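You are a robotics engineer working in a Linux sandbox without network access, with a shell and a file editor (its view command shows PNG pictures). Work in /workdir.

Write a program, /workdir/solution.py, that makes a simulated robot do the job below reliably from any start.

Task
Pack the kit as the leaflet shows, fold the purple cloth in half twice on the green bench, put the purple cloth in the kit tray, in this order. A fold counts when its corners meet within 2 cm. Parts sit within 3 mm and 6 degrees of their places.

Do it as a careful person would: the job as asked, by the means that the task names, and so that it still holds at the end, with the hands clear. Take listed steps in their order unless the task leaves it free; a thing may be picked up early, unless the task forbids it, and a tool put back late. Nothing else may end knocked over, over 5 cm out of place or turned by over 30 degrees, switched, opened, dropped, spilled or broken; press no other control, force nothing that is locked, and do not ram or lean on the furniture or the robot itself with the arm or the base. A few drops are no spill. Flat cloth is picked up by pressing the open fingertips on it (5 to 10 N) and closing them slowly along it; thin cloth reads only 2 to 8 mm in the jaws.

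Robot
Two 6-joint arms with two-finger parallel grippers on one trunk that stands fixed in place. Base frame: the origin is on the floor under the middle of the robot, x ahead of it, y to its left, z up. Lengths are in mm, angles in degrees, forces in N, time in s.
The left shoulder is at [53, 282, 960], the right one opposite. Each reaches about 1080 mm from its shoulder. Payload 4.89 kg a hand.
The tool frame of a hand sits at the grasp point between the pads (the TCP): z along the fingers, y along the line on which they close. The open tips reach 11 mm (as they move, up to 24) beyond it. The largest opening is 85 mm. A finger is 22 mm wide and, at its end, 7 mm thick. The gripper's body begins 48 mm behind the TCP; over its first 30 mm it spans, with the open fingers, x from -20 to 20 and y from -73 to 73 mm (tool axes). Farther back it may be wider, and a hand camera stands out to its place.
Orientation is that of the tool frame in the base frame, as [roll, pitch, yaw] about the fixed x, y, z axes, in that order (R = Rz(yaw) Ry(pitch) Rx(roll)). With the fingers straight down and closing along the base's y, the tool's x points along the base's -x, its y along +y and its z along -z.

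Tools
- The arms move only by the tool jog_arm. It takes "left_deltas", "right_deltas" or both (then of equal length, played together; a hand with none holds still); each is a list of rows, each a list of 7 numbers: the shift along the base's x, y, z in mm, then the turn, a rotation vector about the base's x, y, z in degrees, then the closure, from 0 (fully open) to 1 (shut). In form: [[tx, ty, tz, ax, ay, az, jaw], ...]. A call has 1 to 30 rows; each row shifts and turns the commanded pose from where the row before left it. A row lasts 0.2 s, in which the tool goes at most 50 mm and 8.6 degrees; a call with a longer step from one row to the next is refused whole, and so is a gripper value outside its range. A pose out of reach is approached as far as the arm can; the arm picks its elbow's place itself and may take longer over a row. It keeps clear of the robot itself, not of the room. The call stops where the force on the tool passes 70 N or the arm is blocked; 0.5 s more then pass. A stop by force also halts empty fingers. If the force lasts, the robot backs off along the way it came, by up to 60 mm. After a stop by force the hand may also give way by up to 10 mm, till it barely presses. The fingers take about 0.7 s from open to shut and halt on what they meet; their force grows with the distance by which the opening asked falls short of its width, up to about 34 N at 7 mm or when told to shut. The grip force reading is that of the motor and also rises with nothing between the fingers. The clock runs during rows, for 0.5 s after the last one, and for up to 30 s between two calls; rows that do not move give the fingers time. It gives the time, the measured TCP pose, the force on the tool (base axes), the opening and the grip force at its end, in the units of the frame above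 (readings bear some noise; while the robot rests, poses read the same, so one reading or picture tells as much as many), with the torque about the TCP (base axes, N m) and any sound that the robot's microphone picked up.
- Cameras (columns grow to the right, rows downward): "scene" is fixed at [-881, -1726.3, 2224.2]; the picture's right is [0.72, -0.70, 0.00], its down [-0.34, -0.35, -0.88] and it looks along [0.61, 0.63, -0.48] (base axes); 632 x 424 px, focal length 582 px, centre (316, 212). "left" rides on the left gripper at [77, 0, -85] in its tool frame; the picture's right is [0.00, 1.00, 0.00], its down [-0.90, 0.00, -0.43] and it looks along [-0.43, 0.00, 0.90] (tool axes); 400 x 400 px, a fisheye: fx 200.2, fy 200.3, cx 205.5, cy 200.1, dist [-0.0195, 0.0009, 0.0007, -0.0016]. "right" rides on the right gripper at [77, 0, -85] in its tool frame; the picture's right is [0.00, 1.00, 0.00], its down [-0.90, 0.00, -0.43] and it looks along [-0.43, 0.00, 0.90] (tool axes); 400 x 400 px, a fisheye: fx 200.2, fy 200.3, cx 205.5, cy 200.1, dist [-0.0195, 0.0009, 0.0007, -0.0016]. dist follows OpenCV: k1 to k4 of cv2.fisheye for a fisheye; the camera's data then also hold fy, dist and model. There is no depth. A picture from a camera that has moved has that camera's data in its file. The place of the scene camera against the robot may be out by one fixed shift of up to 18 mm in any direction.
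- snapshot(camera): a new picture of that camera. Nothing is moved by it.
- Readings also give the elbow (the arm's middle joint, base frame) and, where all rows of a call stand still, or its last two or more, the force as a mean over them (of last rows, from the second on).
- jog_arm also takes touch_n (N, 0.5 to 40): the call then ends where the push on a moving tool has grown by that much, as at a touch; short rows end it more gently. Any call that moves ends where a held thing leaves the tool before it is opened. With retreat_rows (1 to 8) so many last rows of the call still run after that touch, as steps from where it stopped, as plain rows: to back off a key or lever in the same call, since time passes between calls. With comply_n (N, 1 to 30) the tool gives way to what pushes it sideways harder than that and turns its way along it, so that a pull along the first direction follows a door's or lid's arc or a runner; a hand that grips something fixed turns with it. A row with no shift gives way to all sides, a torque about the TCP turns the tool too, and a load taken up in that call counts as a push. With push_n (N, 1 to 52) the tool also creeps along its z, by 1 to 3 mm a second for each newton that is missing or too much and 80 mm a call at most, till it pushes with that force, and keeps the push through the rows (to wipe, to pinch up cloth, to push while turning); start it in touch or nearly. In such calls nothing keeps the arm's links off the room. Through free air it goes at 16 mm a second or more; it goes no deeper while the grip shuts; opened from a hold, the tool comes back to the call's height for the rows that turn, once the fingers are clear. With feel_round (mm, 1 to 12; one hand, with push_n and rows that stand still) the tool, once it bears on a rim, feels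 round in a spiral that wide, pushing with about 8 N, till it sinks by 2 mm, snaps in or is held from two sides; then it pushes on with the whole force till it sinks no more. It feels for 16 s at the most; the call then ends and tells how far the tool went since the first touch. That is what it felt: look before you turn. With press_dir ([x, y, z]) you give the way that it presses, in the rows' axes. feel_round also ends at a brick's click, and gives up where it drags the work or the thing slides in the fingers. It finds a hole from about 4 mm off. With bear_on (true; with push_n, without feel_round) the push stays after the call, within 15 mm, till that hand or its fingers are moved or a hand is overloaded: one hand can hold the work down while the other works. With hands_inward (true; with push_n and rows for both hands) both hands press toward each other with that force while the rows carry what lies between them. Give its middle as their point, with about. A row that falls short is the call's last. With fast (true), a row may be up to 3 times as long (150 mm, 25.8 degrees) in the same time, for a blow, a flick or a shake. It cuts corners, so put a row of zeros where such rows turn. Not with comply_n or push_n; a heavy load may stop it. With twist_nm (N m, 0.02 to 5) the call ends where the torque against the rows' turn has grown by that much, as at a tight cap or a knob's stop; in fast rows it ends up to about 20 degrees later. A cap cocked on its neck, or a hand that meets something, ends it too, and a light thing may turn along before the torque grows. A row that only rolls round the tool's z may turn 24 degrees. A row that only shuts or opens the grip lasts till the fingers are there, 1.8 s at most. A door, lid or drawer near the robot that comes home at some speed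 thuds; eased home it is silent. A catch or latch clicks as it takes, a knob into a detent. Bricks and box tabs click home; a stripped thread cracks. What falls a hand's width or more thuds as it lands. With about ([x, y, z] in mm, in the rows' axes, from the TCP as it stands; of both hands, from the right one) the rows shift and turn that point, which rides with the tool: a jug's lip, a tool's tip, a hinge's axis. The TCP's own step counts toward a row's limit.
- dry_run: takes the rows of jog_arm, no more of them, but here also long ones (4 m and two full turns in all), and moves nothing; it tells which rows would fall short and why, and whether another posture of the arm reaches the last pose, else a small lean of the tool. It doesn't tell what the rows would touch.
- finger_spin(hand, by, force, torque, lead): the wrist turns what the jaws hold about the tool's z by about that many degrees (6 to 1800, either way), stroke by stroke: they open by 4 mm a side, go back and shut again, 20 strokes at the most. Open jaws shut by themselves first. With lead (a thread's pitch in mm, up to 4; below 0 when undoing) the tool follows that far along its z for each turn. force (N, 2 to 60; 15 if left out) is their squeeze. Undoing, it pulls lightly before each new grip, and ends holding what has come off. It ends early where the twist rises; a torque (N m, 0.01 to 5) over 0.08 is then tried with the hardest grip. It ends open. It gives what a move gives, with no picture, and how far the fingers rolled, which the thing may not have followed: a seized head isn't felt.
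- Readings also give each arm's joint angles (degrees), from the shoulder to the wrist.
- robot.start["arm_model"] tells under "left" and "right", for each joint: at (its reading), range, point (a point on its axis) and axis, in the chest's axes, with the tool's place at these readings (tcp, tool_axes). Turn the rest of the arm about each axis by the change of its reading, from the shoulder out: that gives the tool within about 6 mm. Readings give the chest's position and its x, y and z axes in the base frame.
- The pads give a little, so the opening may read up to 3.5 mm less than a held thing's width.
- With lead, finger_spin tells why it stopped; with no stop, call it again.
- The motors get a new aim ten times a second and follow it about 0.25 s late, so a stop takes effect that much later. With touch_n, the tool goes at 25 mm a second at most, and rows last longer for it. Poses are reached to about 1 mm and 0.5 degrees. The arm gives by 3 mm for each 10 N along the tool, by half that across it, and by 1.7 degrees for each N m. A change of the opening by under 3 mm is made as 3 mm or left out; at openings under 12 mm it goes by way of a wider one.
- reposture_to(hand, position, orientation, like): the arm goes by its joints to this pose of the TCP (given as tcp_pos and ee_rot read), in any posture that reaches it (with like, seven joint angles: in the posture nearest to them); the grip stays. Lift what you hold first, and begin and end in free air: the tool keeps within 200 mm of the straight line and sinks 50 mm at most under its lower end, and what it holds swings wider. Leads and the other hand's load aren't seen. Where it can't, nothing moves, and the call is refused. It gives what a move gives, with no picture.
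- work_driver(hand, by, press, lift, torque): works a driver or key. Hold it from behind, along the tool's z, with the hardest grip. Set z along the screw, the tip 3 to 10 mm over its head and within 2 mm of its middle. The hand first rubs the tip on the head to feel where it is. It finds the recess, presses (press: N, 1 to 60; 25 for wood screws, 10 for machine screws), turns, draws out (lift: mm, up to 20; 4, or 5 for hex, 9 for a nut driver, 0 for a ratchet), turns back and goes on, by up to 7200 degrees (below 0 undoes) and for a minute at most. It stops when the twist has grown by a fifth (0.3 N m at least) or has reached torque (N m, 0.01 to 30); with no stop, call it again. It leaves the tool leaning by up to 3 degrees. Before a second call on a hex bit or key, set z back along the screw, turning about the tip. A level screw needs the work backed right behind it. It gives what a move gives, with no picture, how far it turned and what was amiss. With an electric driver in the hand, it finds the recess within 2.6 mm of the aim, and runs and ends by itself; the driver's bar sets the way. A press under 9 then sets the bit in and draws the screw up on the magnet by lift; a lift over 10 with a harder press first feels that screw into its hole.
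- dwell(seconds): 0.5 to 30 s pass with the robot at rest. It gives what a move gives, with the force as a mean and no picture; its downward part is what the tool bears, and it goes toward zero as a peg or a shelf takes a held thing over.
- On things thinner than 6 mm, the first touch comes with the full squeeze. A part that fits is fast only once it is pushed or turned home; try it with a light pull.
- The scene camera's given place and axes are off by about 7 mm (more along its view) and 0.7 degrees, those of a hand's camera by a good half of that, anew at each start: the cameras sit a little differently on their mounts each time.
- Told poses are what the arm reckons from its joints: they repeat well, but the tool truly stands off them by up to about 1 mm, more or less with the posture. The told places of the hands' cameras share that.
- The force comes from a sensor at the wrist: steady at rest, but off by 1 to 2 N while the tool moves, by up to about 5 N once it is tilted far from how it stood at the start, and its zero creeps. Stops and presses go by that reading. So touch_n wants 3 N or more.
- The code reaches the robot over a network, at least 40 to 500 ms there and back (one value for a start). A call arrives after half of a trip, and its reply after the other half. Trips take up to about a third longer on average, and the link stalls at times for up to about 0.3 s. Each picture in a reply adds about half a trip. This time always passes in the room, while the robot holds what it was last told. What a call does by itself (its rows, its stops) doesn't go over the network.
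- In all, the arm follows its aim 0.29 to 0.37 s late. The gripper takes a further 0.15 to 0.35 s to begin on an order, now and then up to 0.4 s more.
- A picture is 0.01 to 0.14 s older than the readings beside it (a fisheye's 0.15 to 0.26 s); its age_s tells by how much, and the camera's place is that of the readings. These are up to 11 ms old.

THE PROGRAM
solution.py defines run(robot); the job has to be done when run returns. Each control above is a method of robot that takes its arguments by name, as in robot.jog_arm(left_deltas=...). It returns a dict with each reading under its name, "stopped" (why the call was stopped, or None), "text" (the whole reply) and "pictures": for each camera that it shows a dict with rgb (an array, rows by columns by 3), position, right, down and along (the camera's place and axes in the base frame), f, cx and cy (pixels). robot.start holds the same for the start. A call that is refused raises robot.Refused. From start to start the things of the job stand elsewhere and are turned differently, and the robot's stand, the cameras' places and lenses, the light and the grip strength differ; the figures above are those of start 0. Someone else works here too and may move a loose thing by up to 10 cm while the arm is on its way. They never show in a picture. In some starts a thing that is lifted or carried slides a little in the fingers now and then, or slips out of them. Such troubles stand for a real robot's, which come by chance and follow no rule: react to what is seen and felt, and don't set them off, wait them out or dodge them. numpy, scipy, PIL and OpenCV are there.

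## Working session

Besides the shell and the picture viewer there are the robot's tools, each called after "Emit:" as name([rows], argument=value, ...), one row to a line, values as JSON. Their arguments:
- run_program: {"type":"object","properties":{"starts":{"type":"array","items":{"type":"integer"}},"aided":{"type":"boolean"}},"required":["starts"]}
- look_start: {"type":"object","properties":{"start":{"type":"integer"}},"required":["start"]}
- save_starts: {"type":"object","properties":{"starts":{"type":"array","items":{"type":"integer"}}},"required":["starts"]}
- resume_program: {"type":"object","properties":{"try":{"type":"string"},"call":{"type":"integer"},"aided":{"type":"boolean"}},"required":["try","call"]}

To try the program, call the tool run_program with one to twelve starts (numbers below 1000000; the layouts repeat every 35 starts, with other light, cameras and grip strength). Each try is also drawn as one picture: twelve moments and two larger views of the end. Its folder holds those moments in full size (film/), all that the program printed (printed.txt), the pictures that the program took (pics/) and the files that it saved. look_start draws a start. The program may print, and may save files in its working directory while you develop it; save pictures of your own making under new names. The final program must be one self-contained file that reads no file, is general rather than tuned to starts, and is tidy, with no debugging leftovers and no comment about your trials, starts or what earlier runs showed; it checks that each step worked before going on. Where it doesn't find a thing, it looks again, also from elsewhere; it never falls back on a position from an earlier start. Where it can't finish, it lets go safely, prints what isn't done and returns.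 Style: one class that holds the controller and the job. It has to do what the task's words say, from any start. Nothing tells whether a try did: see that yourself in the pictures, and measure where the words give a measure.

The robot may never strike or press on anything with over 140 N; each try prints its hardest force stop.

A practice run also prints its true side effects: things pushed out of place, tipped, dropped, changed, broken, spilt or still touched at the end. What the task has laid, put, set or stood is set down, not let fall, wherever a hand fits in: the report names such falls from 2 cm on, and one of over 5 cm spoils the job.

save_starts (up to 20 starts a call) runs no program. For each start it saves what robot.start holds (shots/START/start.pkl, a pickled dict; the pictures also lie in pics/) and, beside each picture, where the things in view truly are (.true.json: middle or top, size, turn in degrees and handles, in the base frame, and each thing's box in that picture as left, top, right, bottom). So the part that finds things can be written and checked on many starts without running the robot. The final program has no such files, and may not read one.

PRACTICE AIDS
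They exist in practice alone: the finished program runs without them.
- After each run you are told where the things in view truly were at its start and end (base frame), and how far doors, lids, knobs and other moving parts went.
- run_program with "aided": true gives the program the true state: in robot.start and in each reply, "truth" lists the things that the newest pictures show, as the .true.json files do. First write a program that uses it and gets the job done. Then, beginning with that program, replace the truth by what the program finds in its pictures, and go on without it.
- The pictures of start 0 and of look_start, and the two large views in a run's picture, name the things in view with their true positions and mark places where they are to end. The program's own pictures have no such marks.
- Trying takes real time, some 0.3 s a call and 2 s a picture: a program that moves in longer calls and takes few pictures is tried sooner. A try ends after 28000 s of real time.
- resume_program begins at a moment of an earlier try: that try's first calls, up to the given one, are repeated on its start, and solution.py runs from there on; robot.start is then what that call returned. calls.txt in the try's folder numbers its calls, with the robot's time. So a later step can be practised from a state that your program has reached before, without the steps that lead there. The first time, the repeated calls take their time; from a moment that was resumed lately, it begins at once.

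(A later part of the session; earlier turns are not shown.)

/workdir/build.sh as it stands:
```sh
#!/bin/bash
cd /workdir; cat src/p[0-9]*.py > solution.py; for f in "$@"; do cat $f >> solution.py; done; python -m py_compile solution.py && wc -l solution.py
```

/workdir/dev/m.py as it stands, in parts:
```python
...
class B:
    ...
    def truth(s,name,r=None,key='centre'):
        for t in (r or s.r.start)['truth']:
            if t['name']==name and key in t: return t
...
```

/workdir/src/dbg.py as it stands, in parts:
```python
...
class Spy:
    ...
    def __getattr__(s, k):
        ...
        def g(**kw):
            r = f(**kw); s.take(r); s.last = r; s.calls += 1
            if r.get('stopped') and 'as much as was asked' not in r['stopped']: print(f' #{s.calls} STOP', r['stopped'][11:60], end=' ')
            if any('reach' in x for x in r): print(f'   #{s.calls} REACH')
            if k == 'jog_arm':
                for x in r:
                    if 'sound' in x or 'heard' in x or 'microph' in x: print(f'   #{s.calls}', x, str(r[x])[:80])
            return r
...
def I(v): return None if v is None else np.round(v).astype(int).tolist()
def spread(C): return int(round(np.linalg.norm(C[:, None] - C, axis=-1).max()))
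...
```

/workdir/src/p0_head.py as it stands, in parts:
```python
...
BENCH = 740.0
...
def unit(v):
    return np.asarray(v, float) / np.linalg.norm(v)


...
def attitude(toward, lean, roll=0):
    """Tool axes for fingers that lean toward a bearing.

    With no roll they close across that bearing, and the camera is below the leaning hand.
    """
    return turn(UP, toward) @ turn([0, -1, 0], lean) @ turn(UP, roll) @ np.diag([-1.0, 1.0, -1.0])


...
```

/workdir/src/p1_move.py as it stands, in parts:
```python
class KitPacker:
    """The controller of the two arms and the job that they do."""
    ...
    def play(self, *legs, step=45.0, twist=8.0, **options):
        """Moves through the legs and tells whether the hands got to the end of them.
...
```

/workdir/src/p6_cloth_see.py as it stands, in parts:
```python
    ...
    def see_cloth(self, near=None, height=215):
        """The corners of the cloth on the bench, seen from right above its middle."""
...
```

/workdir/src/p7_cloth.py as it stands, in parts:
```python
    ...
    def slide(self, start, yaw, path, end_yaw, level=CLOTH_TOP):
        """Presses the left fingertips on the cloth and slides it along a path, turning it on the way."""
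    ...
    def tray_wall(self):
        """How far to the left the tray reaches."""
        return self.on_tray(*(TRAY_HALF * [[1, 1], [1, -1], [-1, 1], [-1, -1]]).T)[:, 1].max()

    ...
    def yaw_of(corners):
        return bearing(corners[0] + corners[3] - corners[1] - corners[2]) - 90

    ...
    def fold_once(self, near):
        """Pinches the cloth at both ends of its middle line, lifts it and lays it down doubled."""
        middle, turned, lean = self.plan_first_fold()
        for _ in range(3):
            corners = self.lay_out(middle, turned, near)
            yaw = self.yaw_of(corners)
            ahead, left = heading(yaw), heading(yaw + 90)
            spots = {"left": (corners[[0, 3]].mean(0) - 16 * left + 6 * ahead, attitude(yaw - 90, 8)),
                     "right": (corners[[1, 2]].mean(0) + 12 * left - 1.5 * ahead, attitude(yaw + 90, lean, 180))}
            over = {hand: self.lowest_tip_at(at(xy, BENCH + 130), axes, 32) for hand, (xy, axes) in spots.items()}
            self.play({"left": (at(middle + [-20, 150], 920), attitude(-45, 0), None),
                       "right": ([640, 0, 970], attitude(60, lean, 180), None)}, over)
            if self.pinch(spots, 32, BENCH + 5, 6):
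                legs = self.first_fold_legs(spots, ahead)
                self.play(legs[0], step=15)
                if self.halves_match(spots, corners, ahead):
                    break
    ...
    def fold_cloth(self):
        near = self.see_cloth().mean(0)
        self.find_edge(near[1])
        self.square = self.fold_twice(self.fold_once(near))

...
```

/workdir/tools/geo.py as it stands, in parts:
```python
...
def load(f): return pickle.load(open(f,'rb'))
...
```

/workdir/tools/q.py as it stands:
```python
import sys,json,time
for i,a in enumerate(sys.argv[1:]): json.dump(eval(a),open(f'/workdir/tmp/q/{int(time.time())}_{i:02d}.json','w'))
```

```bash
cd /workdir; for d in runs/04[789]_*; do echo -n "${d:5} "; cut -c1-200 $d/printed.txt | grep -v STOP | head -6 | tr -s ' ' | tr '\n' '|'; echo; done | cut -c1-420 | head -40; grep -l "side grasp\|def sidecarry\|def carry" dev/*.py; grep -n "^def " dev/y.py dev/x.py dev/v.py dev/u.py | cut -c1-150
```

```text
047_start0 {'short': 16, 'dy': 24} f1 [5, 3] [1, 1] f2 16 a [9, -4, -4, -1] l [5, 1, 1, -7] z [8, 0, 1, 6] 0.26| LIP 35 42 -1 28 78 64 len 116 edge 17 76REACH ['left hand out of reach, approached as far as the arm can']|REACH ['left hand out of reach, approached as far as the arm can']|REACH ['left hand out of reach, approached as far as the arm can']| gap 56.1 [-1, -2, -3] got 17| hang 17 x [8, -6, -8, 6] y [8, 1, 1
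047_start10 {'short': 16, 'dy': 24} f1 [4, 6] [8, 5] f2 14 a [2, -1, 1, -1] l [8, 2, -4, -6] 0.26| LIP 35 60 1 28 78 64 len 121 edge 15 85REACH ['left hand out of reach, approached as far as the arm can']|REACH ['left hand out of reach, approached as far as the arm can']|REACH ['left hand out of reach, approached as far as the arm can']| gap 56.4 [0, -2, 3] got 15| hang 15 x [-1, -1, 1, 0] y [9, 3, -5, -6] z [1, -1, 
047_start14 {'short': 16, 'dy': 24} f1 [3, 8] [4, 7] f2 15 a [2, 0, 6, -7] l [6, -3, -5, 2] 0.28| LIP 22 50 1 28 78 64 len 119 edge 20 96REACH ['left hand out of reach, approached as far as the arm can']|REACH ['left hand out of reach, approached as far as the arm can']|REACH ['left hand out of reach, approached as far as the arm can']| gap 56.3 [-1, 1, 1] got 20| hang 20 x [-2, 1, 7, -5] y [11, -5, -7, 1] z [0, 0, 0
047_start21 {'short': 16, 'dy': 24} f1 [5, 5] [3, 4] f2 11 a [2, -1, 1, -2] l [7, -3, -2, -2] 0.28| LIP 35 28 1 28 78 64 len 123 edge 14 84REACH ['left hand out of reach, approached as far as the arm can']|REACH ['left hand out of reach, approached as far as the arm can']|REACH ['left hand out of reach, approached as far as the arm can']| gap 56.6 [-3, 0, -2] got 14| hang 14 x [-2, 0, 2, -2] y [10, -4, -4, -2] z [1, 
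047_start22 {'short': 16, 'dy': 24} f1 [5, 6] [3, 3] f2 16 a [7, -5, -3, 0] l [6, 2, 0, -8] 0.25| LIP 28 60 -1 28 78 64 len 117 edge 15 89REACH ['left hand out of reach, approached as far as the arm can']|REACH ['left hand out of reach, approached as far as the arm can']|REACH ['left hand out of reach, approached as far as the arm can']| gap 56.0 [-6, 1, 4] got 15| hang 15 x [4, -4, -2, 3] y [9, -1, -2, -6] z [1, -1,
047_start25 {'short': 16, 'dy': 24} f1 [2, 7] [5, 5] f2 12 a [2, 0, 3, -5] l [7, -2, -4, -2] 0.27| LIP 28 60 1 28 78 64 len 122 edge 14 93REACH ['left hand out of reach, approached as far as the arm can']|REACH ['left hand out of reach, approached as far as the arm can']|REACH ['left hand out of reach, approached as far as the arm can']| gap 47.6 [0, -1, 1] got 14| hang 14 x [0, 0, 3, -2] y [10, -2, -4, -2] z [0, -1,
047_start3 {'short': 16, 'dy': 24} f1 [8, 2] [-5, 0] f2 18 a [4, -4, -2, 0] l [12, -4, -1, -6] 0.28| LIP 28 42 -1 28 78 64 len 120 edge 21 87REACH ['left hand out of reach, approached as far as the arm can']|REACH ['left hand out of reach, approached as far as the arm can']|REACH ['left hand out of reach, approached as far as the arm can']| gap 56.0 [0, 1, 1] got 21| hang 21 x [2, -2, -1, 2] y [14, -4, -2, -7] z [-1,
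047_start6 {'short': 16, 'dy': 24} f1 [5, 8] [3, 8] f2 11 a [3, -3, 5, -6] l [4, -2, -2, 1] 0.27| LIP 28 42 1 28 78 64 len 119 edge 15 89REACH ['left hand out of reach, approached as far as the arm can']|REACH ['left hand out of reach, approached as far as the arm can']|REACH ['left hand out of reach, approached as far as the arm can']| gap 48.5 [0, -2, 0] got 15| hang 15 x [0, -2, 6, -4] y [9, -4, -5, -1] z [1, -1, 
048_start21 592 310 90 T60:..bb... T70:bbbbx.. T80:bbbbxx.|592 310 -90 T60:..bb... T70:bbbbx.. T80:bbbxxx.|592 380 90 T60:..bbb.. T70:.bbbxx. T80:.bbbxx.|592 380 -90 T60:x.bbb.. T70:xbbbxx. T80:xbbbxx.|592 450 90 T60:..bbb.. T70:..bbbx. T80:.bbbbxx|592 450 -90 T60:x.bbb.. T70:xxbbbx. T80:xxbbbxx|
049_start0 {'short': 16, 'dy': 24} f1 [7, 4] [-1, 1] f2 26 a [6, -4, -5, 4] l [9, 3, 4, -17] 0.27| LIP 28 42 -1 28 15 20 60 64 len 120 edge 23 90 gap 0.0 [-2, -2, -2] got 23| hang 23 x [4, -5, -7, 8] y [11, 1, 1, -12] z [0, 0, 0, 0] at [0, 42, -194]| laid3 23 a [4, -5, -7, 8] l [11, 1, 1, -12] 0.23| f3 23 a [4, -5, -7, 8] l [11, 1, 1, -12] 0.23| in tray [-74, 293] [-12, 348] x [-131, -7] 763.0|
049_start10 {'short': 16, 'dy': 24} f1 [4, 5] [5, 3] f2 17 a [8, -2, -1, -6] l [5, 2, -1, -5] z [6, 0, 0, 8] 0.25| LIP 35 42 1 28 15 20 60 64 len 119 edge 16 87 gap 0.0 [0, -3, 3] got 16| hang 16 x [6, -6, -4, 4] y [7, 3, 0, -9] z [0, 0, 0, 0] at [-4, 42, -194]| laid3 16 a [6, -6, -4, 4] l [7, 3, 0, -9] 0.22| f3 16 a [6, -6, -4, 4] l [7, 3, 0, -9] 0.22| in tray [-129, 299] [-72, 357] x [-172, -67] 760.0|
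049_start14 {'short': 16, 'dy': 24} f1 [4, 7] [4, 6] f2 15 a [4, 0, 3, -8] l [6, -2, -4, -2] 0.26| LIP 35 42 1 28 0 20 60 64 len 116 edge 15 70 gap 0.0 [-2, 0, 1] got 15| hang 15 x [0, 0, 2, -2] y [11, -3, -4, -3] z [0, 0, 0, 2] at [-20, 42, -194]| laid3 15 a [0, 0, 2, -2] l [11, -3, -4, -3] 0.22| f3 15 a [0, 0, 2, -2] l [11, -3, -4, -3] 0.22| in tray [-157, 293] [-116, 363] x [-199, -90] 761.0|
049_start21 {'short': 16, 'dy': 24} f1 [1, 7] [4, 5] f2 13 a [3, 0, 3, -5] l [5, 2, -3, -5] 0.27| LIP 28 60 -1 28 15 20 60 64 len 123 edge 14 96 gap 9.4 [-4, 0, -3] got 15| hang 145 x [10, -39, -11, 41] y [56, 17, -60, -12] z [42, 6, -43, -6] at [17, -7, -151]| laid3 185 a [74, 33, -64, -42] l [-56, 20, 67, -30] z [5, 5, 19, 5] 0.26| f3 185 a [74, 33, -64, -42] l [-57, 21, 66, -31] z [5, 5, 19, 5] 0.27| in tray [-6, 
049_start22 {'short': 16, 'dy': 24} f1 [4, 10] [11, 8] f2 14 a [9, -5, 0, -4] l [2, 2, -2, -2] 0.27| LIP 35 28 1 28 15 20 60 64 len 119 edge 175 -7 gap 0.0 [-6, 1, 2] got 154| hang 154 x [-15, 19, 22, -25] y [75, -74, -74, 73] z [0, 0, 0, 0] at [-100, 38, -934]| laid3 154 a [-15, 19, 22, -25] l [75, -74, -74, 73] z [-740, -740, -740, -740] 0.35| f3 154 a [-15, 19, 22, -25] l [75, -74, -74, 73] z [-740, -740, -740, -7
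049_start25 {'short': 16, 'dy': 24} f1 [2, 7] [5, 6] f2 16 a [2, 0, 2, -4] l [8, 2, -3, -7] 0.27| LIP 28 60 1 28 15 20 60 64 len 124 edge 18 94 gap 8.6 [0, -1, 1] got 19| hang 86 x [41, -27, -20, 5] y [0, 1, -5, 3] z [33, -17, -28, 12] at [10, 46, -116]| laid3 62 a [19, -5, -6, -8] l [25, 0, -28, 2] z [24, 4, 5, 11] 0.29| f3 62 a [20, -5, -7, -8] l [25, 1, -28, 2] z [23, 5, 5, 11] 0.3| in tray [7, 7] [62, -49] x [-61
049_start3 {'short': 16, 'dy': 24} f1 [6, 7] [-3, 5] f2 17 a [4, -4, -2, 0] l [9, -1, 0, -8] 0.27| LIP 35 60 1 28 15 20 60 64 len 120 edge 22 86 gap 2.5 [-1, 1, 0] got 22| hang 70 x [24, -16, -10, 2] y [7, 4, -7, -5] z [27, -21, -33, 28] at [4, 47, -131]| laid3 56 a [18, 2, -15, -6] l [14, 1, -30, 15] z [16, 4, 5, 22] 0.28| f3 57 a [19, 2, -15, -6] l [14, 1, -30, 14] z [16, 5, 5, 22] 0.28| in tray [4, 0] [56, -56] x 
049_start6 {'short': 16, 'dy': 24} f1 [5, 15] [1, 14] f2 19 a [7, -3, 6, -10] l [1, 5, 1, -7] z [4, 0, 0, 7] 0.26| LIP 28 42 1 28 15 20 60 64 len 116 edge 24 84 gap 0.0 [0, -1, 0] got 24| hang 24 x [8, -1, 8, -15] y [2, 3, -1, -5] z [0, -1, -1, 2] at [-6, 42, -193]| laid3 24 a [8, -1, 8, -15] l [2, 3, -1, -5] 0.24| f3 24 a [8, -1, 8, -15] l [2, 3, -1, -5] 0.24| in tray [-93, 289] [-39, 350] x [-152, -28] 754.0|
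dev/c6.py
dev/c9.py
dev/q.py
dev/r.py
dev/y.py
dev/y.py:2:def side(b,yl,yr,zt,bite,br=52,lean=80,gs=(48,48),r0=14,unwind=(-60,60)):
dev/y.py:11:def fold2s(b,C,oh=61,bite=26,zr=20,sq=12,wd=(10,24,6),short=12,gs=(48,48)):
dev/y.py:14:def carry(b,C,oh=66,bite=18,up=13,lam=30,rho=55,zr=18,br=52,drag=12,wd=(10,24,10),g=54,tx=0):
dev/x.py:2:def side(b,yl,yr,zt,bite,br=52,lean=80,g=48,r0=14,unwind=(-60,60)):
dev/x.py:11:def flip(b,C,ys,zt,fi,zr,sq,wd,short,ydes,rl=255,rr=260,br=52,lean=80,r0=14,bl=75):
dev/x.py:24:def fold2s(b,C,oh=61,bite=26,zr=20,sq=12,wd=(10,24,6),short=14):
dev/x.py:27:def fold1s(b,oh=61,bite=26,zr=20,sq=12,wd=(10,24,6),short=17,dy=0):
dev/x.py:34:def scoop(b,C,way,g,s,out=3,f=8,rel='press'):
dev/x.py:46:def spy(b):
dev/v.py:2:def side_y(b):
dev/v.py:4:def over(b,C,oh):
dev/v.py:9:def hatt(h,br,lean,roll): return att(SG[h]*br,lean,(0 if h=='left' else -180)-SG[h]*roll)
dev/v.py:10:def side(b,yl,yr,zt,bite,br=52,lean=80,g=48,r0=14,unwind=(-60,60)):
dev/v.py:19:def flip2(b,C,ys,zt,rl,rr,zr,sq,wd,br=52,lean=80,r0=14,bl=75):
dev/v.py:33:def fold2s(b,C,oh,bite,zr,sq,wd):
dev/v.py:35:def creep(b,C,ohs):
dev/u.py:1:def prp(b,tag,z=False):
dev/u.py:3:def slay(b,C,way,g,inn,s,tilt,keep):
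```

```bash
cd /workdir; python - <<'E'
def sub(f,a,b):
    s=open(f).read(); assert s.count(a)==1,(f,a,s.count(a)); open(f,'w').write(s.replace(a,b))
sub('src/p7_cloth.py','- 16 * left + 6 * ahead','- 16 * left + self.v["dl"] * ahead')
sub('src/p7_cloth.py','+ 12 * left - 1.5 * ahead','+ 12 * left + self.v["dr"] * ahead')
sub('src/dbg.py',"if r.get('stopped') and 'as much","if r.get('stopped') and 'left the tool' not in r['stopped'] and 'as much")
E
cat > src/x1.py <<'E'
import os, json
DEF = dict(dl=6, dr=-1.5, spin=0)
def variant():
    for f in sorted(os.listdir('/workdir/tmp/q')):
        try: os.rename('/workdir/tmp/q/'+f,'/workdir/tmp/qd/'+f)
        except OSError as e: continue
        v = json.load(open('/workdir/tmp/qd/'+f)); print(v, end=' '); return {**DEF, **v}
    return DEF
class X(Dev2):
    def C(s):
        C = super().C(); return None if C is None else np.roll(C, s.v['spin'], 0)
    def prc(s, tag, D=None):
        C = s.C()
        if C is None: return
        M = C - C.mean(0); D = unit(C[:, :2].mean(0) - s.robot.truth['purple cloth']['centre'][:2]); T = np.array([-D[1], D[0]])
        print('\n ', tag, spread(C), 'D', I(M[:, :2] @ D), 'T', I(M[:, :2] @ T), 'z', I(C[:, 2] - C[:, 2].min()), end=' ')
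    def see_flap(s, y):
        c = KitPacker.see_flap(s, y); C = s.C(); print('flap', I(C[0] - C[3]), 'far', I(C[1] - C[2]), end=' '); return c
    def see_corner(s, *a): return KitPacker.see_corner(s, *a)
    def calibrate(s, h): KitPacker.calibrate(s, h)
    def find_edge(s, y): KitPacker.find_edge(s, y)
    def fold_once(s, near):
        if s.v['spin']:
            c = s.see_cloth(near); now = s.yaw_of(c); near = np.array([s.edge + 185, max(c.mean(0)[1], s.tray_wall() + 195)])
            s.slide(c.mean(0), now - 45, [c.mean(0) * .3 + near * .7, near, near, near, near], 45, BENCH - 3)
        return super().fold_once(near)
    def cloth_only(s):
        s.calibrate('left')
        s.play({"left": ([600, 520, 1030], attitude(0, 0), None), "right": ([700, -220, 1000], attitude(-70, 0), None)}, {"right": ([600, -150, 960], attitude(50, 20, 180), None)})
        s.leaflet_foot = 980; s.fold_cloth()
SAVE = False
def run(robot):
    d = X(Spy(robot)); d.v = variant()
    try: d.cloth_only()
    except Exception: print(traceback.format_exc()[-300:])
E
./build.sh src/dbg.py src/x1.py; rm -f tmp/q/*; python tools/q.py $(for v in 0,0 3,3 -3,-3 6,-1.5 -1.5,6 6,6 -6,-6 -6,1.5 3,-3 -3,3 1.5,-6 0,0; do echo "dict(spin=1,dl=${v%,*},dr=${v#*,})"; done)
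```

```text
1314 solution.py
```

Emit:
run_program(starts=[3,8,10,14,16,21,22,26,30,6,25,28], aided=true)

```text
start 3: the program ran to its end; ended at 190 s after 101 calls; force stops 0; side effects: none; picture: runs/053_start3/film.png
truly, at the start (base frame, mm): kit tray middle [780.0, 107.0, 769.0], turned -92.0 degrees; short black spool middle [815.0, -190.0, 766.0], turned 113.0 degrees; short red spool middle [784.0, -66.0, 766.0], turned 127.0 degrees; short teal spool middle [698.0, -227.0, 766.0], turned -17.0 degrees; short purple spool middle [847.0, -83.0, 766.0], turned 129.0 degrees; short white spool middle [766.0, -130.0, 766.0], turned -72.0 degrees; yellow bead tube middle [904.0, -166.0, 768.0], turned 63.0 degrees; pink bead tube middle [843.0, -263.0, 768.0], turned -50.0 degrees; blue bead tube middle [669.0, -52.0, 768.0], turned 122.0 degrees; orange bead tube middle [636.0, -245.0, 768.0], turned -24.0 degrees; green bead tube middle [847.0, -136.0, 768.0], turned 96.0 degrees; purple cloth middle [833.0, 392.0, 741.0], its own corners [[661.0, 483.0, 741.0], [736.0, 234.0, 741.0], [990.0, 305.0, 741.0], [916.0, 553.0, 741.0]], 100% lying open; green bench top [875.0, 310.0, 740.0], turned -90.0 degrees; kit tray top [721.0, 109.0, 745.0], turned -92.0 degrees
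truly, at the end (base frame, mm): kit tray middle [780.0, 107.0, 769.0], turned -92.0 degrees; short black spool middle [815.0, -190.0, 766.0], turned 113.0 degrees; short red spool middle [784.0, -66.0, 766.0], turned 127.0 degrees; short teal spool middle [698.0, -227.0, 766.0], turned -17.0 degrees; short purple spool middle [847.0, -83.0, 766.0], turned 129.0 degrees; short white spool middle [766.0, -130.0, 766.0], turned -72.0 degrees; yellow bead tube middle [904.0, -166.0, 768.0], turned 63.0 degrees; pink bead tube middle [843.0, -263.0, 768.0], turned -50.0 degrees; blue bead tube middle [669.0, -52.0, 768.0], turned 122.0 degrees; orange bead tube middle [636.0, -245.0, 768.0], turned -24.0 degrees; green bead tube middle [847.0, -136.0, 768.0], turned 96.0 degrees; purple cloth middle [718.0, 378.0, 745.0], its own corners [[802.0, 415.0, 741.0], [778.0, 445.0, 745.0], [790.0, 424.0, 742.0], [765.0, 441.0, 749.0]], 29% lying open; green bench top [875.0, 310.0, 740.0], turned -90.0 degrees; kit tray top [721.0, 109.0, 745.0], turned -92.0 degrees
{'spin': 1, 'dl': -3, 'dr': -3} plan 153 136 (0, 22) flat [0, 1] 
  f1 [11, -20] [-23, -31] flap [2, 4, 22] far [25, -29, -4] 
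  f2 46 D [-8, 4, 4, 0] T [19, -24, 14, -10] z [8, 0, 4, 1] seen [-3, 15]

start 8: the program ran to its end; ended at 201 s after 97 calls; force stops 0; side effects: none; picture: runs/053_start8/film.png
truly, at the start (base frame, mm): kit tray middle [781.0, 61.0, 769.0], turned -91.0 degrees; short black spool middle [764.0, -240.0, 766.0], turned 116.0 degrees; short red spool middle [798.0, -104.0, 766.0], turned 16.0 degrees; short teal spool middle [669.0, -225.0, 766.0], turned 117.0 degrees; short purple spool middle [672.0, -334.0, 766.0], turned 88.0 degrees; short white spool middle [890.0, -168.0, 766.0], turned -74.0 degrees; yellow bead tube middle [719.0, -325.0, 768.0], turned 85.0 degrees; pink bead tube middle [872.0, -106.0, 768.0], turned -141.0 degrees; blue bead tube middle [799.0, -158.0, 768.0], turned -10.0 degrees; orange bead tube middle [688.0, -98.0, 768.0], turned -77.0 degrees; green bead tube middle [789.0, -343.0, 768.0], turned 167.0 degrees; purple cloth middle [849.0, 367.0, 741.0], its own corners [[759.0, 540.0, 741.0], [679.0, 293.0, 741.0], [928.0, 205.0, 741.0], [1009.0, 452.0, 741.0]], 100% lying open; green bench top [875.0, 260.0, 740.0], turned -90.0 degrees; kit tray top [722.0, 62.0, 745.0], turned -91.0 degrees
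truly, at the end (base frame, mm): kit tray middle [781.0, 61.0, 769.0], turned -91.0 degrees; short black spool middle [764.0, -240.0, 766.0], turned 116.0 degrees; short red spool middle [798.0, -104.0, 766.0], turned 16.0 degrees; short teal spool middle [669.0, -225.0, 766.0], turned 117.0 degrees; short purple spool middle [672.0, -334.0, 766.0], turned 88.0 degrees; short white spool middle [890.0, -168.0, 766.0], turned -74.0 degrees; yellow bead tube middle [719.0, -325.0, 768.0], turned 85.0 degrees; pink bead tube middle [872.0, -106.0, 768.0], turned -141.0 degrees; blue bead tube middle [799.0, -158.0, 768.0], turned -10.0 degrees; orange bead tube middle [688.0, -98.0, 768.0], turned -77.0 degrees; green bead tube middle [789.0, -343.0, 768.0], turned 167.0 degrees; purple cloth middle [726.0, 331.0, 745.0], its own corners [[787.0, 392.0, 741.0], [777.0, 388.0, 742.0], [791.0, 379.0, 742.0], [788.0, 393.0, 746.0]], 28% lying open; green bench top [875.0, 260.0, 740.0], turned -90.0 degrees; kit tray top [722.0, 62.0, 745.0], turned -91.0 degrees
{'spin': 1, 'dl': 0, 'dr': 0} plan 145 136 (0, 10) flat [0, 1] 
  f1 [2, -6] [4, -10] flap [1, 5, 6] far [11, 3, -2] 
  f2 17 D [5, 4, -6, -2] T [2, 2, 6, -10] z [5, 0, 1, 1] seen [5, 7]

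start 10: the program ran to its end; ended at 187 s after 95 calls; force stops 0; side effects: none; picture: runs/053_start10/film.png
truly, at the start (base frame, mm): kit tray middle [791.0, 38.0, 769.0], turned -93.0 degrees; short black spool middle [895.0, -338.0, 766.0], turned 108.0 degrees; short red spool middle [867.0, -175.0, 766.0], turned 143.0 degrees; short teal spool middle [695.0, -344.0, 766.0], turned 77.0 degrees; short purple spool middle [648.0, -268.0, 766.0], turned 132.0 degrees; short white spool middle [841.0, -240.0, 766.0], turned 33.0 degrees; yellow bead tube middle [751.0, -342.0, 768.0], turned 59.0 degrees; pink bead tube middle [799.0, -136.0, 768.0], turned 101.0 degrees; blue bead tube middle [728.0, -138.0, 768.0], turned -158.0 degrees; orange bead tube middle [622.0, -151.0, 768.0], turned 170.0 degrees; green bead tube middle [780.0, -206.0, 768.0], turned 111.0 degrees; purple cloth middle [824.0, 363.0, 741.0], its own corners [[697.0, 511.0, 741.0], [677.0, 252.0, 741.0], [939.0, 225.0, 741.0], [960.0, 484.0, 741.0]], 100% lying open; green bench top [875.0, 260.0, 740.0], turned -90.0 degrees; kit tray top [732.0, 41.0, 745.0], turned -93.0 degrees
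truly, at the end (base frame, mm): kit tray middle [791.0, 38.0, 769.0], turned -93.0 degrees; short black spool middle [895.0, -338.0, 766.0], turned 108.0 degrees; short red spool middle [867.0, -175.0, 766.0], turned 143.0 degrees; short teal spool middle [695.0, -344.0, 766.0], turned 77.0 degrees; short purple spool middle [648.0, -268.0, 766.0], turned 132.0 degrees; short white spool middle [841.0, -240.0, 766.0], turned 33.0 degrees; yellow bead tube middle [751.0, -342.0, 768.0], turned 59.0 degrees; pink bead tube middle [799.0, -136.0, 768.0], turned 101.0 degrees; blue bead tube middle [728.0, -138.0, 768.0], turned -158.0 degrees; orange bead tube middle [622.0, -151.0, 768.0], turned 170.0 degrees; green bead tube middle [780.0, -206.0, 768.0], turned 111.0 degrees; purple cloth middle [723.0, 315.0, 746.0], its own corners [[785.0, 374.0, 741.0], [771.0, 372.0, 742.0], [788.0, 368.0, 741.0], [785.0, 380.0, 741.0]], 28% lying open; green bench top [875.0, 260.0, 740.0], turned -90.0 degrees; kit tray top [732.0, 41.0, 745.0], turned -93.0 degrees
{'spin': 1, 'dl': 6, 'dr': 6} plan 145 136 (0, 10) flat [-1, 1] 
  f1 [13, -12] [4, -13] flap [2, 15, 10] far [14, 3, -2] 
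  f2 17 D [7, 2, -9, 0] T [3, -2, 7, -8] z [0, 0, 1, 0] seen [4, 8]

start 14: the program ran to its end; ended at 201 s after 103 calls; force stops 0; side effects: none; picture: runs/053_start14/film.png
truly, at the start (base frame, mm): kit tray middle [772.0, 44.0, 769.0], turned -100.0 degrees; short black spool middle [847.0, -203.0, 766.0], turned 176.0 degrees; short red spool middle [694.0, -265.0, 766.0], turned 50.0 degrees; short teal spool middle [904.0, -302.0, 766.0], turned -45.0 degrees; short purple spool middle [842.0, -143.0, 766.0], turned -133.0 degrees; short white spool middle [654.0, -327.0, 766.0], turned 8.0 degrees; yellow bead tube middle [749.0, -264.0, 768.0], turned 109.0 degrees; pink bead tube middle [798.0, -281.0, 768.0], turned -26.0 degrees; blue bead tube middle [760.0, -161.0, 768.0], turned -152.0 degrees; orange bead tube middle [675.0, -194.0, 768.0], turned 180.0 degrees; green bead tube middle [748.0, -218.0, 768.0], turned -75.0 degrees; purple cloth middle [783.0, 332.0, 741.0], its own corners [[637.0, 463.0, 741.0], [650.0, 203.0, 741.0], [914.0, 210.0, 741.0], [902.0, 470.0, 741.0]], 100% lying open; green bench top [875.0, 260.0, 740.0], turned -90.0 degrees; kit tray top [714.0, 54.0, 745.0], turned -100.0 degrees
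truly, at the end (base frame, mm): kit tray middle [772.0, 44.0, 769.0], turned -100.0 degrees; short black spool middle [847.0, -203.0, 766.0], turned 176.0 degrees; short red spool middle [694.0, -265.0, 766.0], turned 50.0 degrees; short teal spool middle [904.0, -302.0, 766.0], turned -45.0 degrees; short purple spool middle [842.0, -143.0, 766.0], turned -133.0 degrees; short white spool middle [654.0, -327.0, 766.0], turned 8.0 degrees; yellow bead tube middle [749.0, -264.0, 768.0], turned 109.0 degrees; pink bead tube middle [798.0, -281.0, 768.0], turned -26.0 degrees; blue bead tube middle [760.0, -161.0, 768.0], turned -152.0 degrees; orange bead tube middle [675.0, -194.0, 768.0], turned 180.0 degrees; green bead tube middle [748.0, -218.0, 768.0], turned -75.0 degrees; purple cloth middle [719.0, 345.0, 746.0], its own corners [[779.0, 398.0, 741.0], [770.0, 394.0, 742.0], [776.0, 413.0, 741.0], [779.0, 414.0, 741.0]], 29% lying open; green bench top [875.0, 260.0, 740.0], turned -90.0 degrees; kit tray top [714.0, 54.0, 745.0], turned -100.0 degrees
{'spin': 1, 'dl': 3, 'dr': -3} plan 145 136 (0, 10) flat [-1, 1] 
  f1 [3, -7] [4, -9] flap [2, 4, 5] far [10, 4, -2] 
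  f2 22 D [9, -3, -12, 6] T [4, -7, -3, 6] z [0, 0, 1, 0] seen [3, 10]

start 16: the program ran to its end; ended at 248 s after 115 calls; force stops 0; side effects: none; picture: runs/053_start16/film.png
truly, at the start (base frame, mm): kit tray middle [771.0, 57.0, 769.0], turned -93.0 degrees; short black spool middle [679.0, -389.0, 766.0], turned -165.0 degrees; short red spool middle [847.0, -363.0, 766.0], turned -14.0 degrees; short teal spool middle [888.0, -219.0, 766.0], turned 130.0 degrees; short purple spool middle [709.0, -250.0, 766.0], turned -6.0 degrees; short white spool middle [763.0, -189.0, 766.0], turned 174.0 degrees; yellow bead tube middle [875.0, -96.0, 768.0], turned 176.0 degrees; pink bead tube middle [765.0, -124.0, 768.0], turned -41.0 degrees; blue bead tube middle [656.0, -328.0, 768.0], turned 0.0 degrees; orange bead tube middle [819.0, -274.0, 768.0], turned 81.0 degrees; green bead tube middle [653.0, -129.0, 768.0], turned 29.0 degrees; purple cloth middle [777.0, 360.0, 741.0], its own corners [[657.0, 514.0, 741.0], [624.0, 256.0, 741.0], [884.0, 216.0, 741.0], [917.0, 471.0, 741.0]], 100% lying open; green bench top [875.0, 260.0, 740.0], turned -90.0 degrees; kit tray top [712.0, 60.0, 745.0], turned -93.0 degrees; class kit leaflet middle [1053.0, -100.0, 873.0], turned -90.0 degrees
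truly, at the end (base frame, mm): kit tray middle [771.0, 57.0, 769.0], turned -93.0 degrees; short black spool middle [679.0, -389.0, 766.0], turned -165.0 degrees; short red spool middle [847.0, -363.0, 766.0], turned -14.0 degrees; short teal spool middle [888.0, -219.0, 766.0], turned 130.0 degrees; short purple spool middle [709.0, -250.0, 766.0], turned -6.0 degrees; short white spool middle [763.0, -189.0, 766.0], turned 174.0 degrees; yellow bead tube middle [875.0, -96.0, 768.0], turned 176.0 degrees; pink bead tube middle [765.0, -124.0, 768.0], turned -41.0 degrees; blue bead tube middle [656.0, -328.0, 768.0], turned 0.0 degrees; orange bead tube middle [819.0, -274.0, 768.0], turned 81.0 degrees; green bead tube middle [653.0, -129.0, 768.0], turned 29.0 degrees; purple cloth middle [724.0, 342.0, 746.0], its own corners [[789.0, 401.0, 741.0], [780.0, 395.0, 742.0], [783.0, 405.0, 743.0], [781.0, 404.0, 744.0]], 27% lying open; green bench top [875.0, 260.0, 740.0], turned -90.0 degrees; kit tray top [712.0, 60.0, 745.0], turned -93.0 degrees
{'spin': 1, 'dl': 1.5, 'dr': -6} plan 145 136 (0, 10) flat [0, 1] flat [0, 1] 
  f1 [4, -12] [2, -13] flap [3, -1, 8] far [13, 0, -1] 
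  f2 11 D [0, 4, -7, 2] T [4, -4, -2, 3] z [3, 0, 1, 2] seen [1, 5]

start 21: the program ran to its end; ended at 218 s after 100 calls; force stops 0; side effects: none; picture: runs/053_start21/film.png
truly, at the start (base frame, mm): kit tray middle [772.0, 56.0, 769.0], turned -94.0 degrees; short black spool middle [687.0, -272.0, 766.0], turned 71.0 degrees; short red spool middle [807.0, -346.0, 766.0], turned 11.0 degrees; short teal spool middle [834.0, -208.0, 766.0], turned 9.0 degrees; short purple spool middle [638.0, -180.0, 766.0], turned 80.0 degrees; short white spool middle [645.0, -344.0, 766.0], turned -116.0 degrees; yellow bead tube middle [753.0, -266.0, 768.0], turned -42.0 degrees; pink bead tube middle [795.0, -103.0, 768.0], turned -164.0 degrees; blue bead tube middle [888.0, -270.0, 768.0], turned 97.0 degrees; orange bead tube middle [848.0, -114.0, 768.0], turned 116.0 degrees; green bead tube middle [749.0, -113.0, 768.0], turned 20.0 degrees; purple cloth middle [789.0, 372.0, 741.0], its own corners [[635.0, 491.0, 741.0], [666.0, 233.0, 741.0], [929.0, 259.0, 741.0], [898.0, 516.0, 741.0]], 100% lying open; green bench top [875.0, 260.0, 740.0], turned -90.0 degrees; kit tray top [713.0, 61.0, 745.0], turned -94.0 degrees
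truly, at the end (base frame, mm): kit tray middle [772.0, 56.0, 769.0], turned -94.0 degrees; short black spool middle [687.0, -272.0, 766.0], turned 71.0 degrees; short teal spool middle [834.0, -208.0, 766.0], turned 9.0 degrees; short purple spool middle [638.0, -180.0, 766.0], turned 80.0 degrees; short white spool middle [645.0, -344.0, 766.0], turned -116.0 degrees; yellow bead tube middle [753.0, -266.0, 768.0], turned -42.0 degrees; pink bead tube middle [795.0, -103.0, 768.0], turned -164.0 degrees; orange bead tube middle [848.0, -114.0, 768.0], turned 116.0 degrees; green bead tube middle [749.0, -113.0, 768.0], turned 20.0 degrees; purple cloth middle [723.0, 339.0, 744.0], its own corners [[787.0, 399.0, 741.0], [771.0, 397.0, 742.0], [800.0, 381.0, 743.0], [785.0, 409.0, 741.0]], 29% lying open; green bench top [875.0, 260.0, 740.0], turned -90.0 degrees; kit tray top [713.0, 61.0, 745.0], turned -94.0 degrees
{'spin': 1, 'dl': 6, 'dr': -1.5} plan 145 136 (0, 10) flat [0, 0] 
  f1 [12, -13] [3, -13] flap [2, 14, 12] far [15, 2, -2] 
  f2 33 D [8, 3, -11, 0] T [10, 1, 10, -21] z [0, 0, 1, 2] seen [1, 12]

start 22: the program ran to its end; ended at 217 s after 99 calls; force stops 0; side effects: work cloth on the floor; picture: runs/053_start22/film.png
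truly, at the start (base frame, mm): kit tray middle [789.0, 42.0, 769.0], turned -92.0 degrees; short black spool middle [701.0, -171.0, 766.0], turned -118.0 degrees; short red spool middle [790.0, -185.0, 766.0], turned -44.0 degrees; short teal spool middle [885.0, -313.0, 766.0], turned 133.0 degrees; short purple spool middle [740.0, -249.0, 766.0], turned 4.0 degrees; short white spool middle [827.0, -249.0, 766.0], turned 83.0 degrees; yellow bead tube middle [772.0, -314.0, 768.0], turned -156.0 degrees; pink bead tube middle [708.0, -324.0, 768.0], turned -134.0 degrees; blue bead tube middle [913.0, -121.0, 768.0], turned 41.0 degrees; orange bead tube middle [800.0, -116.0, 768.0], turned -177.0 degrees; green bead tube middle [888.0, -185.0, 768.0], turned -43.0 degrees; purple cloth middle [814.0, 339.0, 741.0], its own corners [[677.0, 478.0, 741.0], [675.0, 218.0, 741.0], [938.0, 209.0, 741.0], [942.0, 468.0, 741.0]], 100% lying open; green bench top [875.0, 260.0, 740.0], turned -90.0 degrees; kit tray top [730.0, 44.0, 745.0], turned -92.0 degrees
truly, at the end (base frame, mm): kit tray middle [789.0, 42.0, 769.0], turned -92.0 degrees; short black spool middle [701.0, -171.0, 766.0], turned -118.0 degrees; short red spool middle [790.0, -185.0, 766.0], turned -44.0 degrees; short teal spool middle [885.0, -313.0, 766.0], turned 133.0 degrees; short purple spool middle [740.0, -249.0, 766.0], turned 4.0 degrees; short white spool middle [827.0, -249.0, 766.0], turned 83.0 degrees; yellow bead tube middle [772.0, -314.0, 768.0], turned -156.0 degrees; pink bead tube middle [708.0, -324.0, 768.0], turned -134.0 degrees; blue bead tube middle [913.0, -121.0, 768.0], turned 41.0 degrees; orange bead tube middle [800.0, -116.0, 768.0], turned -177.0 degrees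; green bead tube middle [888.0, -185.0, 768.0], turned -43.0 degrees; purple cloth middle [591.0, 307.0, 565.0], its own corners [[549.0, 372.0, 716.0], [544.0, 352.0, 646.0], [582.0, 282.0, 409.0], [575.0, 385.0, 465.0]], 13% lying open; green bench top [875.0, 260.0, 740.0], turned -90.0 degrees; kit tray top [730.0, 44.0, 745.0], turned -92.0 degrees
{'spin': 1, 'dl': 3, 'dr': 3} plan 145 136 (0, 10) flat [2, 2] 
  f1 [13, -13] [5, -15] flap [1, 16, 13] far [17, 3, -1] (0)), end=''); return c
  File "solution.py", line 1115, in fold_twice
    self.take_flap(ys, z)
    ~~~~~~~~~~~~~~^^^^^^^
  File "solution.py", line 1108, in take_flap
    raise Failure("the hanging end of the cloth cannot be taken")
<run_path>.Failure: the hanging end of the cloth cannot be taken

start 26: the program ran to its end; ended at 210 s after 99 calls; force stops 0; side effects: none; picture: runs/053_start26/film.png
truly, at the start (base frame, mm): kit tray middle [792.0, 72.0, 769.0], turned -91.0 degrees; short black spool middle [847.0, -342.0, 766.0], turned 3.0 degrees; short red spool middle [835.0, -100.0, 766.0], turned 125.0 degrees; short teal spool middle [784.0, -304.0, 766.0], turned -161.0 degrees; short purple spool middle [697.0, -116.0, 766.0], turned 178.0 degrees; short white spool middle [779.0, -223.0, 766.0], turned 129.0 degrees; yellow bead tube middle [626.0, -179.0, 768.0], turned 83.0 degrees; pink bead tube middle [645.0, -104.0, 768.0], turned -179.0 degrees; blue bead tube middle [857.0, -191.0, 768.0], turned -115.0 degrees; orange bead tube middle [642.0, -333.0, 768.0], turned 106.0 degrees; green bead tube middle [808.0, -152.0, 768.0], turned -95.0 degrees; purple cloth middle [856.0, 343.0, 741.0], its own corners [[727.0, 489.0, 741.0], [710.0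, 229.0, 741.0], [972.0, 206.0, 741.0], [991.0, 465.0, 741.0]], 100% lying open; green bench top [875.0, 260.0, 740.0], turned -90.0 degrees; kit tray top [733.0, 74.0, 745.0], turned -91.0 degrees
truly, at the end (base frame, mm): kit tray middle [792.0, 72.0, 769.0], turned -91.0 degrees; short black spool middle [847.0, -342.0, 766.0], turned 3.0 degrees; short red spool middle [835.0, -100.0, 766.0], turned 125.0 degrees; short teal spool middle [784.0, -304.0, 766.0], turned -161.0 degrees; short purple spool middle [697.0, -116.0, 766.0], turned 178.0 degrees; short white spool middle [779.0, -223.0, 766.0], turned 129.0 degrees; yellow bead tube middle [626.0, -179.0, 768.0], turned 83.0 degrees; pink bead tube middle [645.0, -104.0, 768.0], turned -179.0 degrees; blue bead tube middle [857.0, -191.0, 768.0], turned -115.0 degrees; orange bead tube middle [642.0, -333.0, 768.0], turned 106.0 degrees; green bead tube middle [808.0, -152.0, 768.0], turned -95.0 degrees; purple cloth middle [712.0, 342.0, 746.0], its own corners [[777.0, 410.0, 741.0], [779.0, 395.0, 741.0], [777.0, 405.0, 744.0], [742.0, 400.0, 745.0]], 28% lying open; green bench top [875.0, 260.0, 740.0], turned -90.0 degrees; kit tray top [733.0, 74.0, 745.0], turned -91.0 degrees
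{'spin': 1, 'dl': -3, 'dr': 3} plan 145 136 (0, 12) flat [0, 0] 
  f1 [-15, 5] [22, -1] flap [2, -23, -3] far [-2, 19, -3] 
  f2 38 D [-20, 11, 2, 7] T [18, -1, -13, -4] z [4, 0, 0, 3] seen [10, 6]

start 30: the program ran to its end; ended at 220 s after 103 calls; force stops 0; side effects: none; picture: runs/053_start30/film.png
truly, at the start (base frame, mm): kit tray middle [789.0, 61.0, 769.0], turned -94.0 degrees; short black spool middle [920.0, -340.0, 766.0], turned -82.0 degrees; short red spool middle [701.0, -137.0, 766.0], turned 50.0 degrees; short teal spool middle [735.0, -211.0, 766.0], turned -134.0 degrees; short purple spool middle [656.0, -290.0, 766.0], turned -108.0 degrees; short white spool middle [875.0, -183.0, 766.0], turned 37.0 degrees; yellow bead tube middle [905.0, -128.0, 768.0], turned 65.0 degrees; pink bead tube middle [840.0, -111.0, 768.0], turned -84.0 degrees; blue bead tube middle [773.0, -308.0, 768.0], turned -63.0 degrees; orange bead tube middle [659.0, -360.0, 768.0], turned -151.0 degrees; green bead tube middle [639.0, -102.0, 768.0], turned -136.0 degrees; purple cloth middle [795.0, 362.0, 741.0], its own corners [[660.0, 502.0, 741.0], [655.0, 242.0, 741.0], [917.0, 233.0, 741.0], [924.0, 490.0, 741.0]], 100% lying open; green bench top [875.0, 260.0, 740.0], turned -90.0 degrees; kit tray top [730.0, 65.0, 745.0], turned -94.0 degrees
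truly, at the end (base frame, mm): kit tray middle [789.0, 61.0, 769.0], turned -94.0 degrees; short black spool middle [920.0, -340.0, 766.0], turned -82.0 degrees; short red spool middle [701.0, -137.0, 766.0], turned 50.0 degrees; short purple spool middle [656.0, -290.0, 766.0], turned -108.0 degrees; short white spool middle [875.0, -183.0, 766.0], turned 37.0 degrees; yellow bead tube middle [905.0, -128.0, 768.0], turned 65.0 degrees; pink bead tube middle [840.0, -111.0, 768.0], turned -84.0 degrees; orange bead tube middle [659.0, -360.0, 768.0], turned -151.0 degrees; green bead tube middle [639.0, -102.0, 768.0], turned -136.0 degrees; purple cloth middle [719.0, 336.0, 745.0], its own corners [[784.0, 400.0, 741.0], [789.0, 369.0, 741.0], [780.0, 398.0, 742.0], [789.0, 397.0, 741.0]], 29% lying open; green bench top [875.0, 260.0, 740.0], turned -90.0 degrees; kit tray top [730.0, 65.0, 745.0], turned -94.0 degrees
{'spin': 1, 'dl': -1.5, 'dr': 6} plan 145 136 (0, 10) flat [2, 2] 
  f1 [-4, 9] [31, 9] flap [0, -6, -11] far [-5, 32, -2] 
  f2 31 D [7, 5, -11, 0] T [2, 8, -19, 9] z [0, 0, 0, 1] seen [5, 7]

start 6: the program ran to its end; ended at 201 s after 98 calls; force stops 0; side effects: none; picture: runs/053_start6/film.png
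truly, at the start (base frame, mm): kit tray middle [830.0, 59.0, 769.0], turned -89.0 degrees; short black spool middle [931.0, -146.0, 766.0], turned 156.0 degrees; short red spool middle [837.0, -202.0, 766.0], turned 90.0 degrees; short teal spool middle [833.0, -123.0, 766.0], turned -69.0 degrees; short purple spool middle [706.0, -272.0, 766.0], turned 120.0 degrees; short white spool middle [929.0, -294.0, 766.0], turned -123.0 degrees; yellow bead tube middle [694.0, -192.0, 768.0], turned 175.0 degrees; pink bead tube middle [945.0, -220.0, 768.0], turned -1.0 degrees; blue bead tube middle [753.0, -367.0, 768.0], turned 132.0 degrees; orange bead tube middle [704.0, -147.0, 768.0], turned 87.0 degrees; green bead tube middle [764.0, -269.0, 768.0], turned -136.0 degrees; purple cloth middle [851.0, 364.0, 741.0], its own corners [[701.0, 489.0, 741.0], [724.0, 231.0, 741.0], [986.0, 245.0, 741.0], [966.0, 504.0, 741.0]], 100% lying open; green bench top [925.0, 260.0, 740.0], turned -90.0 degrees; kit tray top [771.0, 58.0, 745.0], turned -89.0 degrees
truly, at the end (base frame, mm): kit tray middle [830.0, 59.0, 769.0], turned -89.0 degrees; short black spool middle [931.0, -146.0, 766.0], turned 156.0 degrees; short red spool middle [837.0, -202.0, 766.0], turned 90.0 degrees; short teal spool middle [833.0, -123.0, 766.0], turned -69.0 degrees; short purple spool middle [706.0, -272.0, 766.0], turned 120.0 degrees; short white spool middle [929.0, -294.0, 766.0], turned -123.0 degrees; yellow bead tube middle [694.0, -192.0, 768.0], turned 175.0 degrees; pink bead tube middle [945.0, -220.0, 768.0], turned -1.0 degrees; blue bead tube middle [753.0, -367.0, 768.0], turned 132.0 degrees; orange bead tube middle [704.0, -147.0, 768.0], turned 87.0 degrees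; green bead tube middle [764.0, -269.0, 768.0], turned -136.0 degrees; purple cloth middle [767.0, 327.0, 745.0], its own corners [[831.0, 390.0, 741.0], [827.0, 386.0, 742.0], [838.0, 380.0, 742.0], [834.0, 378.0, 744.0]], 28% lying open; green bench top [925.0, 260.0, 740.0], turned -90.0 degrees; kit tray top [771.0, 58.0, 745.0], turned -89.0 degrees
{'spin': 1, 'dl': -6, 'dr': -6} plan 153 136 (0, 24) flat [1, 0] 
  f1 [-11, -2] [4, -4] flap [2, -10, 0] far [4, 4, -3] 
  f2 13 D [-2, 3, -3, 2] T [-5, 6, 5, -6] z [3, 0, 1, 1] seen [4, 1]

start 25: the program ran to its end; ended at 229 s after 95 calls; force stops 0; side effects: none; picture: runs/053_start25/film.png
truly, at the start (base frame, mm): kit tray middle [821.0, 39.0, 769.0], turned -92.0 degrees; short black spool middle [845.0, -254.0, 766.0], turned 76.0 degrees; short red spool middle [821.0, -130.0, 766.0], turned 60.0 degrees; short teal spool middle [925.0, -278.0, 766.0], turned 150.0 degrees; short purple spool middle [829.0, -193.0, 766.0], turned -101.0 degrees; short white spool middle [766.0, -347.0, 766.0], turned -102.0 degrees; yellow bead tube middle [710.0, -299.0, 768.0], turned 76.0 degrees; pink bead tube middle [741.0, -187.0, 768.0], turned 136.0 degrees; blue bead tube middle [758.0, -289.0, 768.0], turned 88.0 degrees; orange bead tube middle [758.0, -125.0, 768.0], turned -109.0 degrees; green bead tube middle [838.0, -311.0, 768.0], turned 94.0 degrees; purple cloth middle [806.0, 372.0, 741.0], its own corners [[666.0, 508.0, 741.0], [669.0, 247.0, 741.0], [933.0, 244.0, 741.0], [931.0, 503.0, 741.0]], 100% lying open; green bench top [925.0, 260.0, 740.0], turned -90.0 degrees; kit tray top [762.0, 41.0, 745.0], turned -92.0 degrees
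truly, at the end (base frame, mm): kit tray middle [821.0, 39.0, 769.0], turned -92.0 degrees; short black spool middle [845.0, -254.0, 766.0], turned 76.0 degrees; short red spool middle [821.0, -130.0, 766.0], turned 60.0 degrees; short teal spool middle [925.0, -278.0, 766.0], turned 150.0 degrees; short purple spool middle [829.0, -193.0, 766.0], turned -101.0 degrees; short white spool middle [766.0, -347.0, 766.0], turned -102.0 degrees; yellow bead tube middle [710.0, -299.0, 768.0], turned 76.0 degrees; pink bead tube middle [741.0, -187.0, 768.0], turned 136.0 degrees; blue bead tube middle [758.0, -289.0, 768.0], turned 88.0 degrees; orange bead tube middle [758.0, -125.0, 768.0], turned -109.0 degrees; green bead tube middle [838.0, -311.0, 768.0], turned 94.0 degrees; purple cloth middle [769.0, 317.0, 745.0], its own corners [[831.0, 374.0, 741.0], [822.0, 372.0, 742.0], [830.0, 380.0, 742.0], [828.0, 383.0, 743.0]], 29% lying open; green bench top [925.0, 260.0, 740.0], turned -90.0 degrees; kit tray top [762.0, 41.0, 745.0], turned -92.0 degrees
{'spin': 1, 'dl': 0, 'dr': 0} plan 145 136 (0, 18) flat [1, 1] 
  f1 [4, -6] [4, -7] flap [1, 3, 5] far [8, 3, -1] 
  f2 13 D [4, 0, -8, 4] T [4, -5, 0, 0] z [2, 0, 1, 1] seen [3, 8]

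start 28: the program ran to its end; ended at 177 s after 95 calls; force stops 0; side effects: none; picture: runs/053_start28/film.png
truly, at the start (base frame, mm): kit tray middle [817.0, 42.0, 769.0], turned -87.0 degrees; short black spool middle [734.0, -169.0, 766.0], turned 91.0 degrees; short red spool middle [718.0, -326.0, 766.0], turned -90.0 degrees; short teal spool middle [951.0, -136.0, 766.0], turned 151.0 degrees; short purple spool middle [865.0, -199.0, 766.0], turned -1.0 degrees; short white spool middle [854.0, -283.0, 766.0], turned 102.0 degrees; yellow bead tube middle [839.0, -131.0, 768.0], turned -171.0 degrees; pink bead tube middle [788.0, -224.0, 768.0], turned 101.0 degrees; blue bead tube middle [695.0, -277.0, 768.0], turned -68.0 degrees; orange bead tube middle [762.0, -111.0, 768.0], turned 171.0 degrees; green bead tube middle [909.0, -249.0, 768.0], turned 141.0 degrees; purple cloth middle [864.0, 376.0, 741.0], its own corners [[743.0, 529.0, 741.0], [712.0, 271.0, 741.0], [973.0, 233.0, 741.0], [1005.0, 491.0, 741.0]], 100% lying open; green bench top [925.0, 260.0, 740.0], turned -90.0 degrees; kit tray top [758.0, 39.0, 745.0], turned -87.0 degrees
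truly, at the end (base frame, mm): kit tray middle [817.0, 42.0, 769.0], turned -87.0 degrees; short black spool middle [734.0, -169.0, 766.0], turned 91.0 degrees; short red spool middle [718.0, -326.0, 766.0], turned -90.0 degrees; short teal spool middle [951.0, -136.0, 766.0], turned 151.0 degrees; short purple spool middle [865.0, -199.0, 766.0], turned -1.0 degrees; short white spool middle [854.0, -283.0, 766.0], turned 102.0 degrees; yellow bead tube middle [839.0, -131.0, 768.0], turned -171.0 degrees; pink bead tube middle [788.0, -224.0, 768.0], turned 101.0 degrees; blue bead tube middle [695.0, -277.0, 768.0], turned -68.0 degrees; orange bead tube middle [762.0, -111.0, 768.0], turned 171.0 degrees; green bead tube middle [909.0, -249.0, 768.0], turned 141.0 degrees; purple cloth middle [767.0, 314.0, 746.0], its own corners [[831.0, 374.0, 741.0], [828.0, 373.0, 742.0], [832.0, 373.0, 745.0], [835.0, 364.0, 745.0]], 29% lying open; green bench top [925.0, 260.0, 740.0], turned -90.0 degrees; kit tray top [758.0, 39.0, 745.0], turned -87.0 degrees; class kit leaflet middle [1092.0, -60.0, 873.0], turned -91.0 degrees
{'spin': 1, 'dl': -6, 'dr': 1.5} plan 145 136 (0, 20) flat [-2, 1] 
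  f1 [-13, 0] [1, 0] flap [2, -14, -4] far [1, 1, -2] 
  f2 12 D [-2, 2, -1, 2] T [-8, 3, 4, 1] z [4, 0, 1, 4] seen [2, 5]
```

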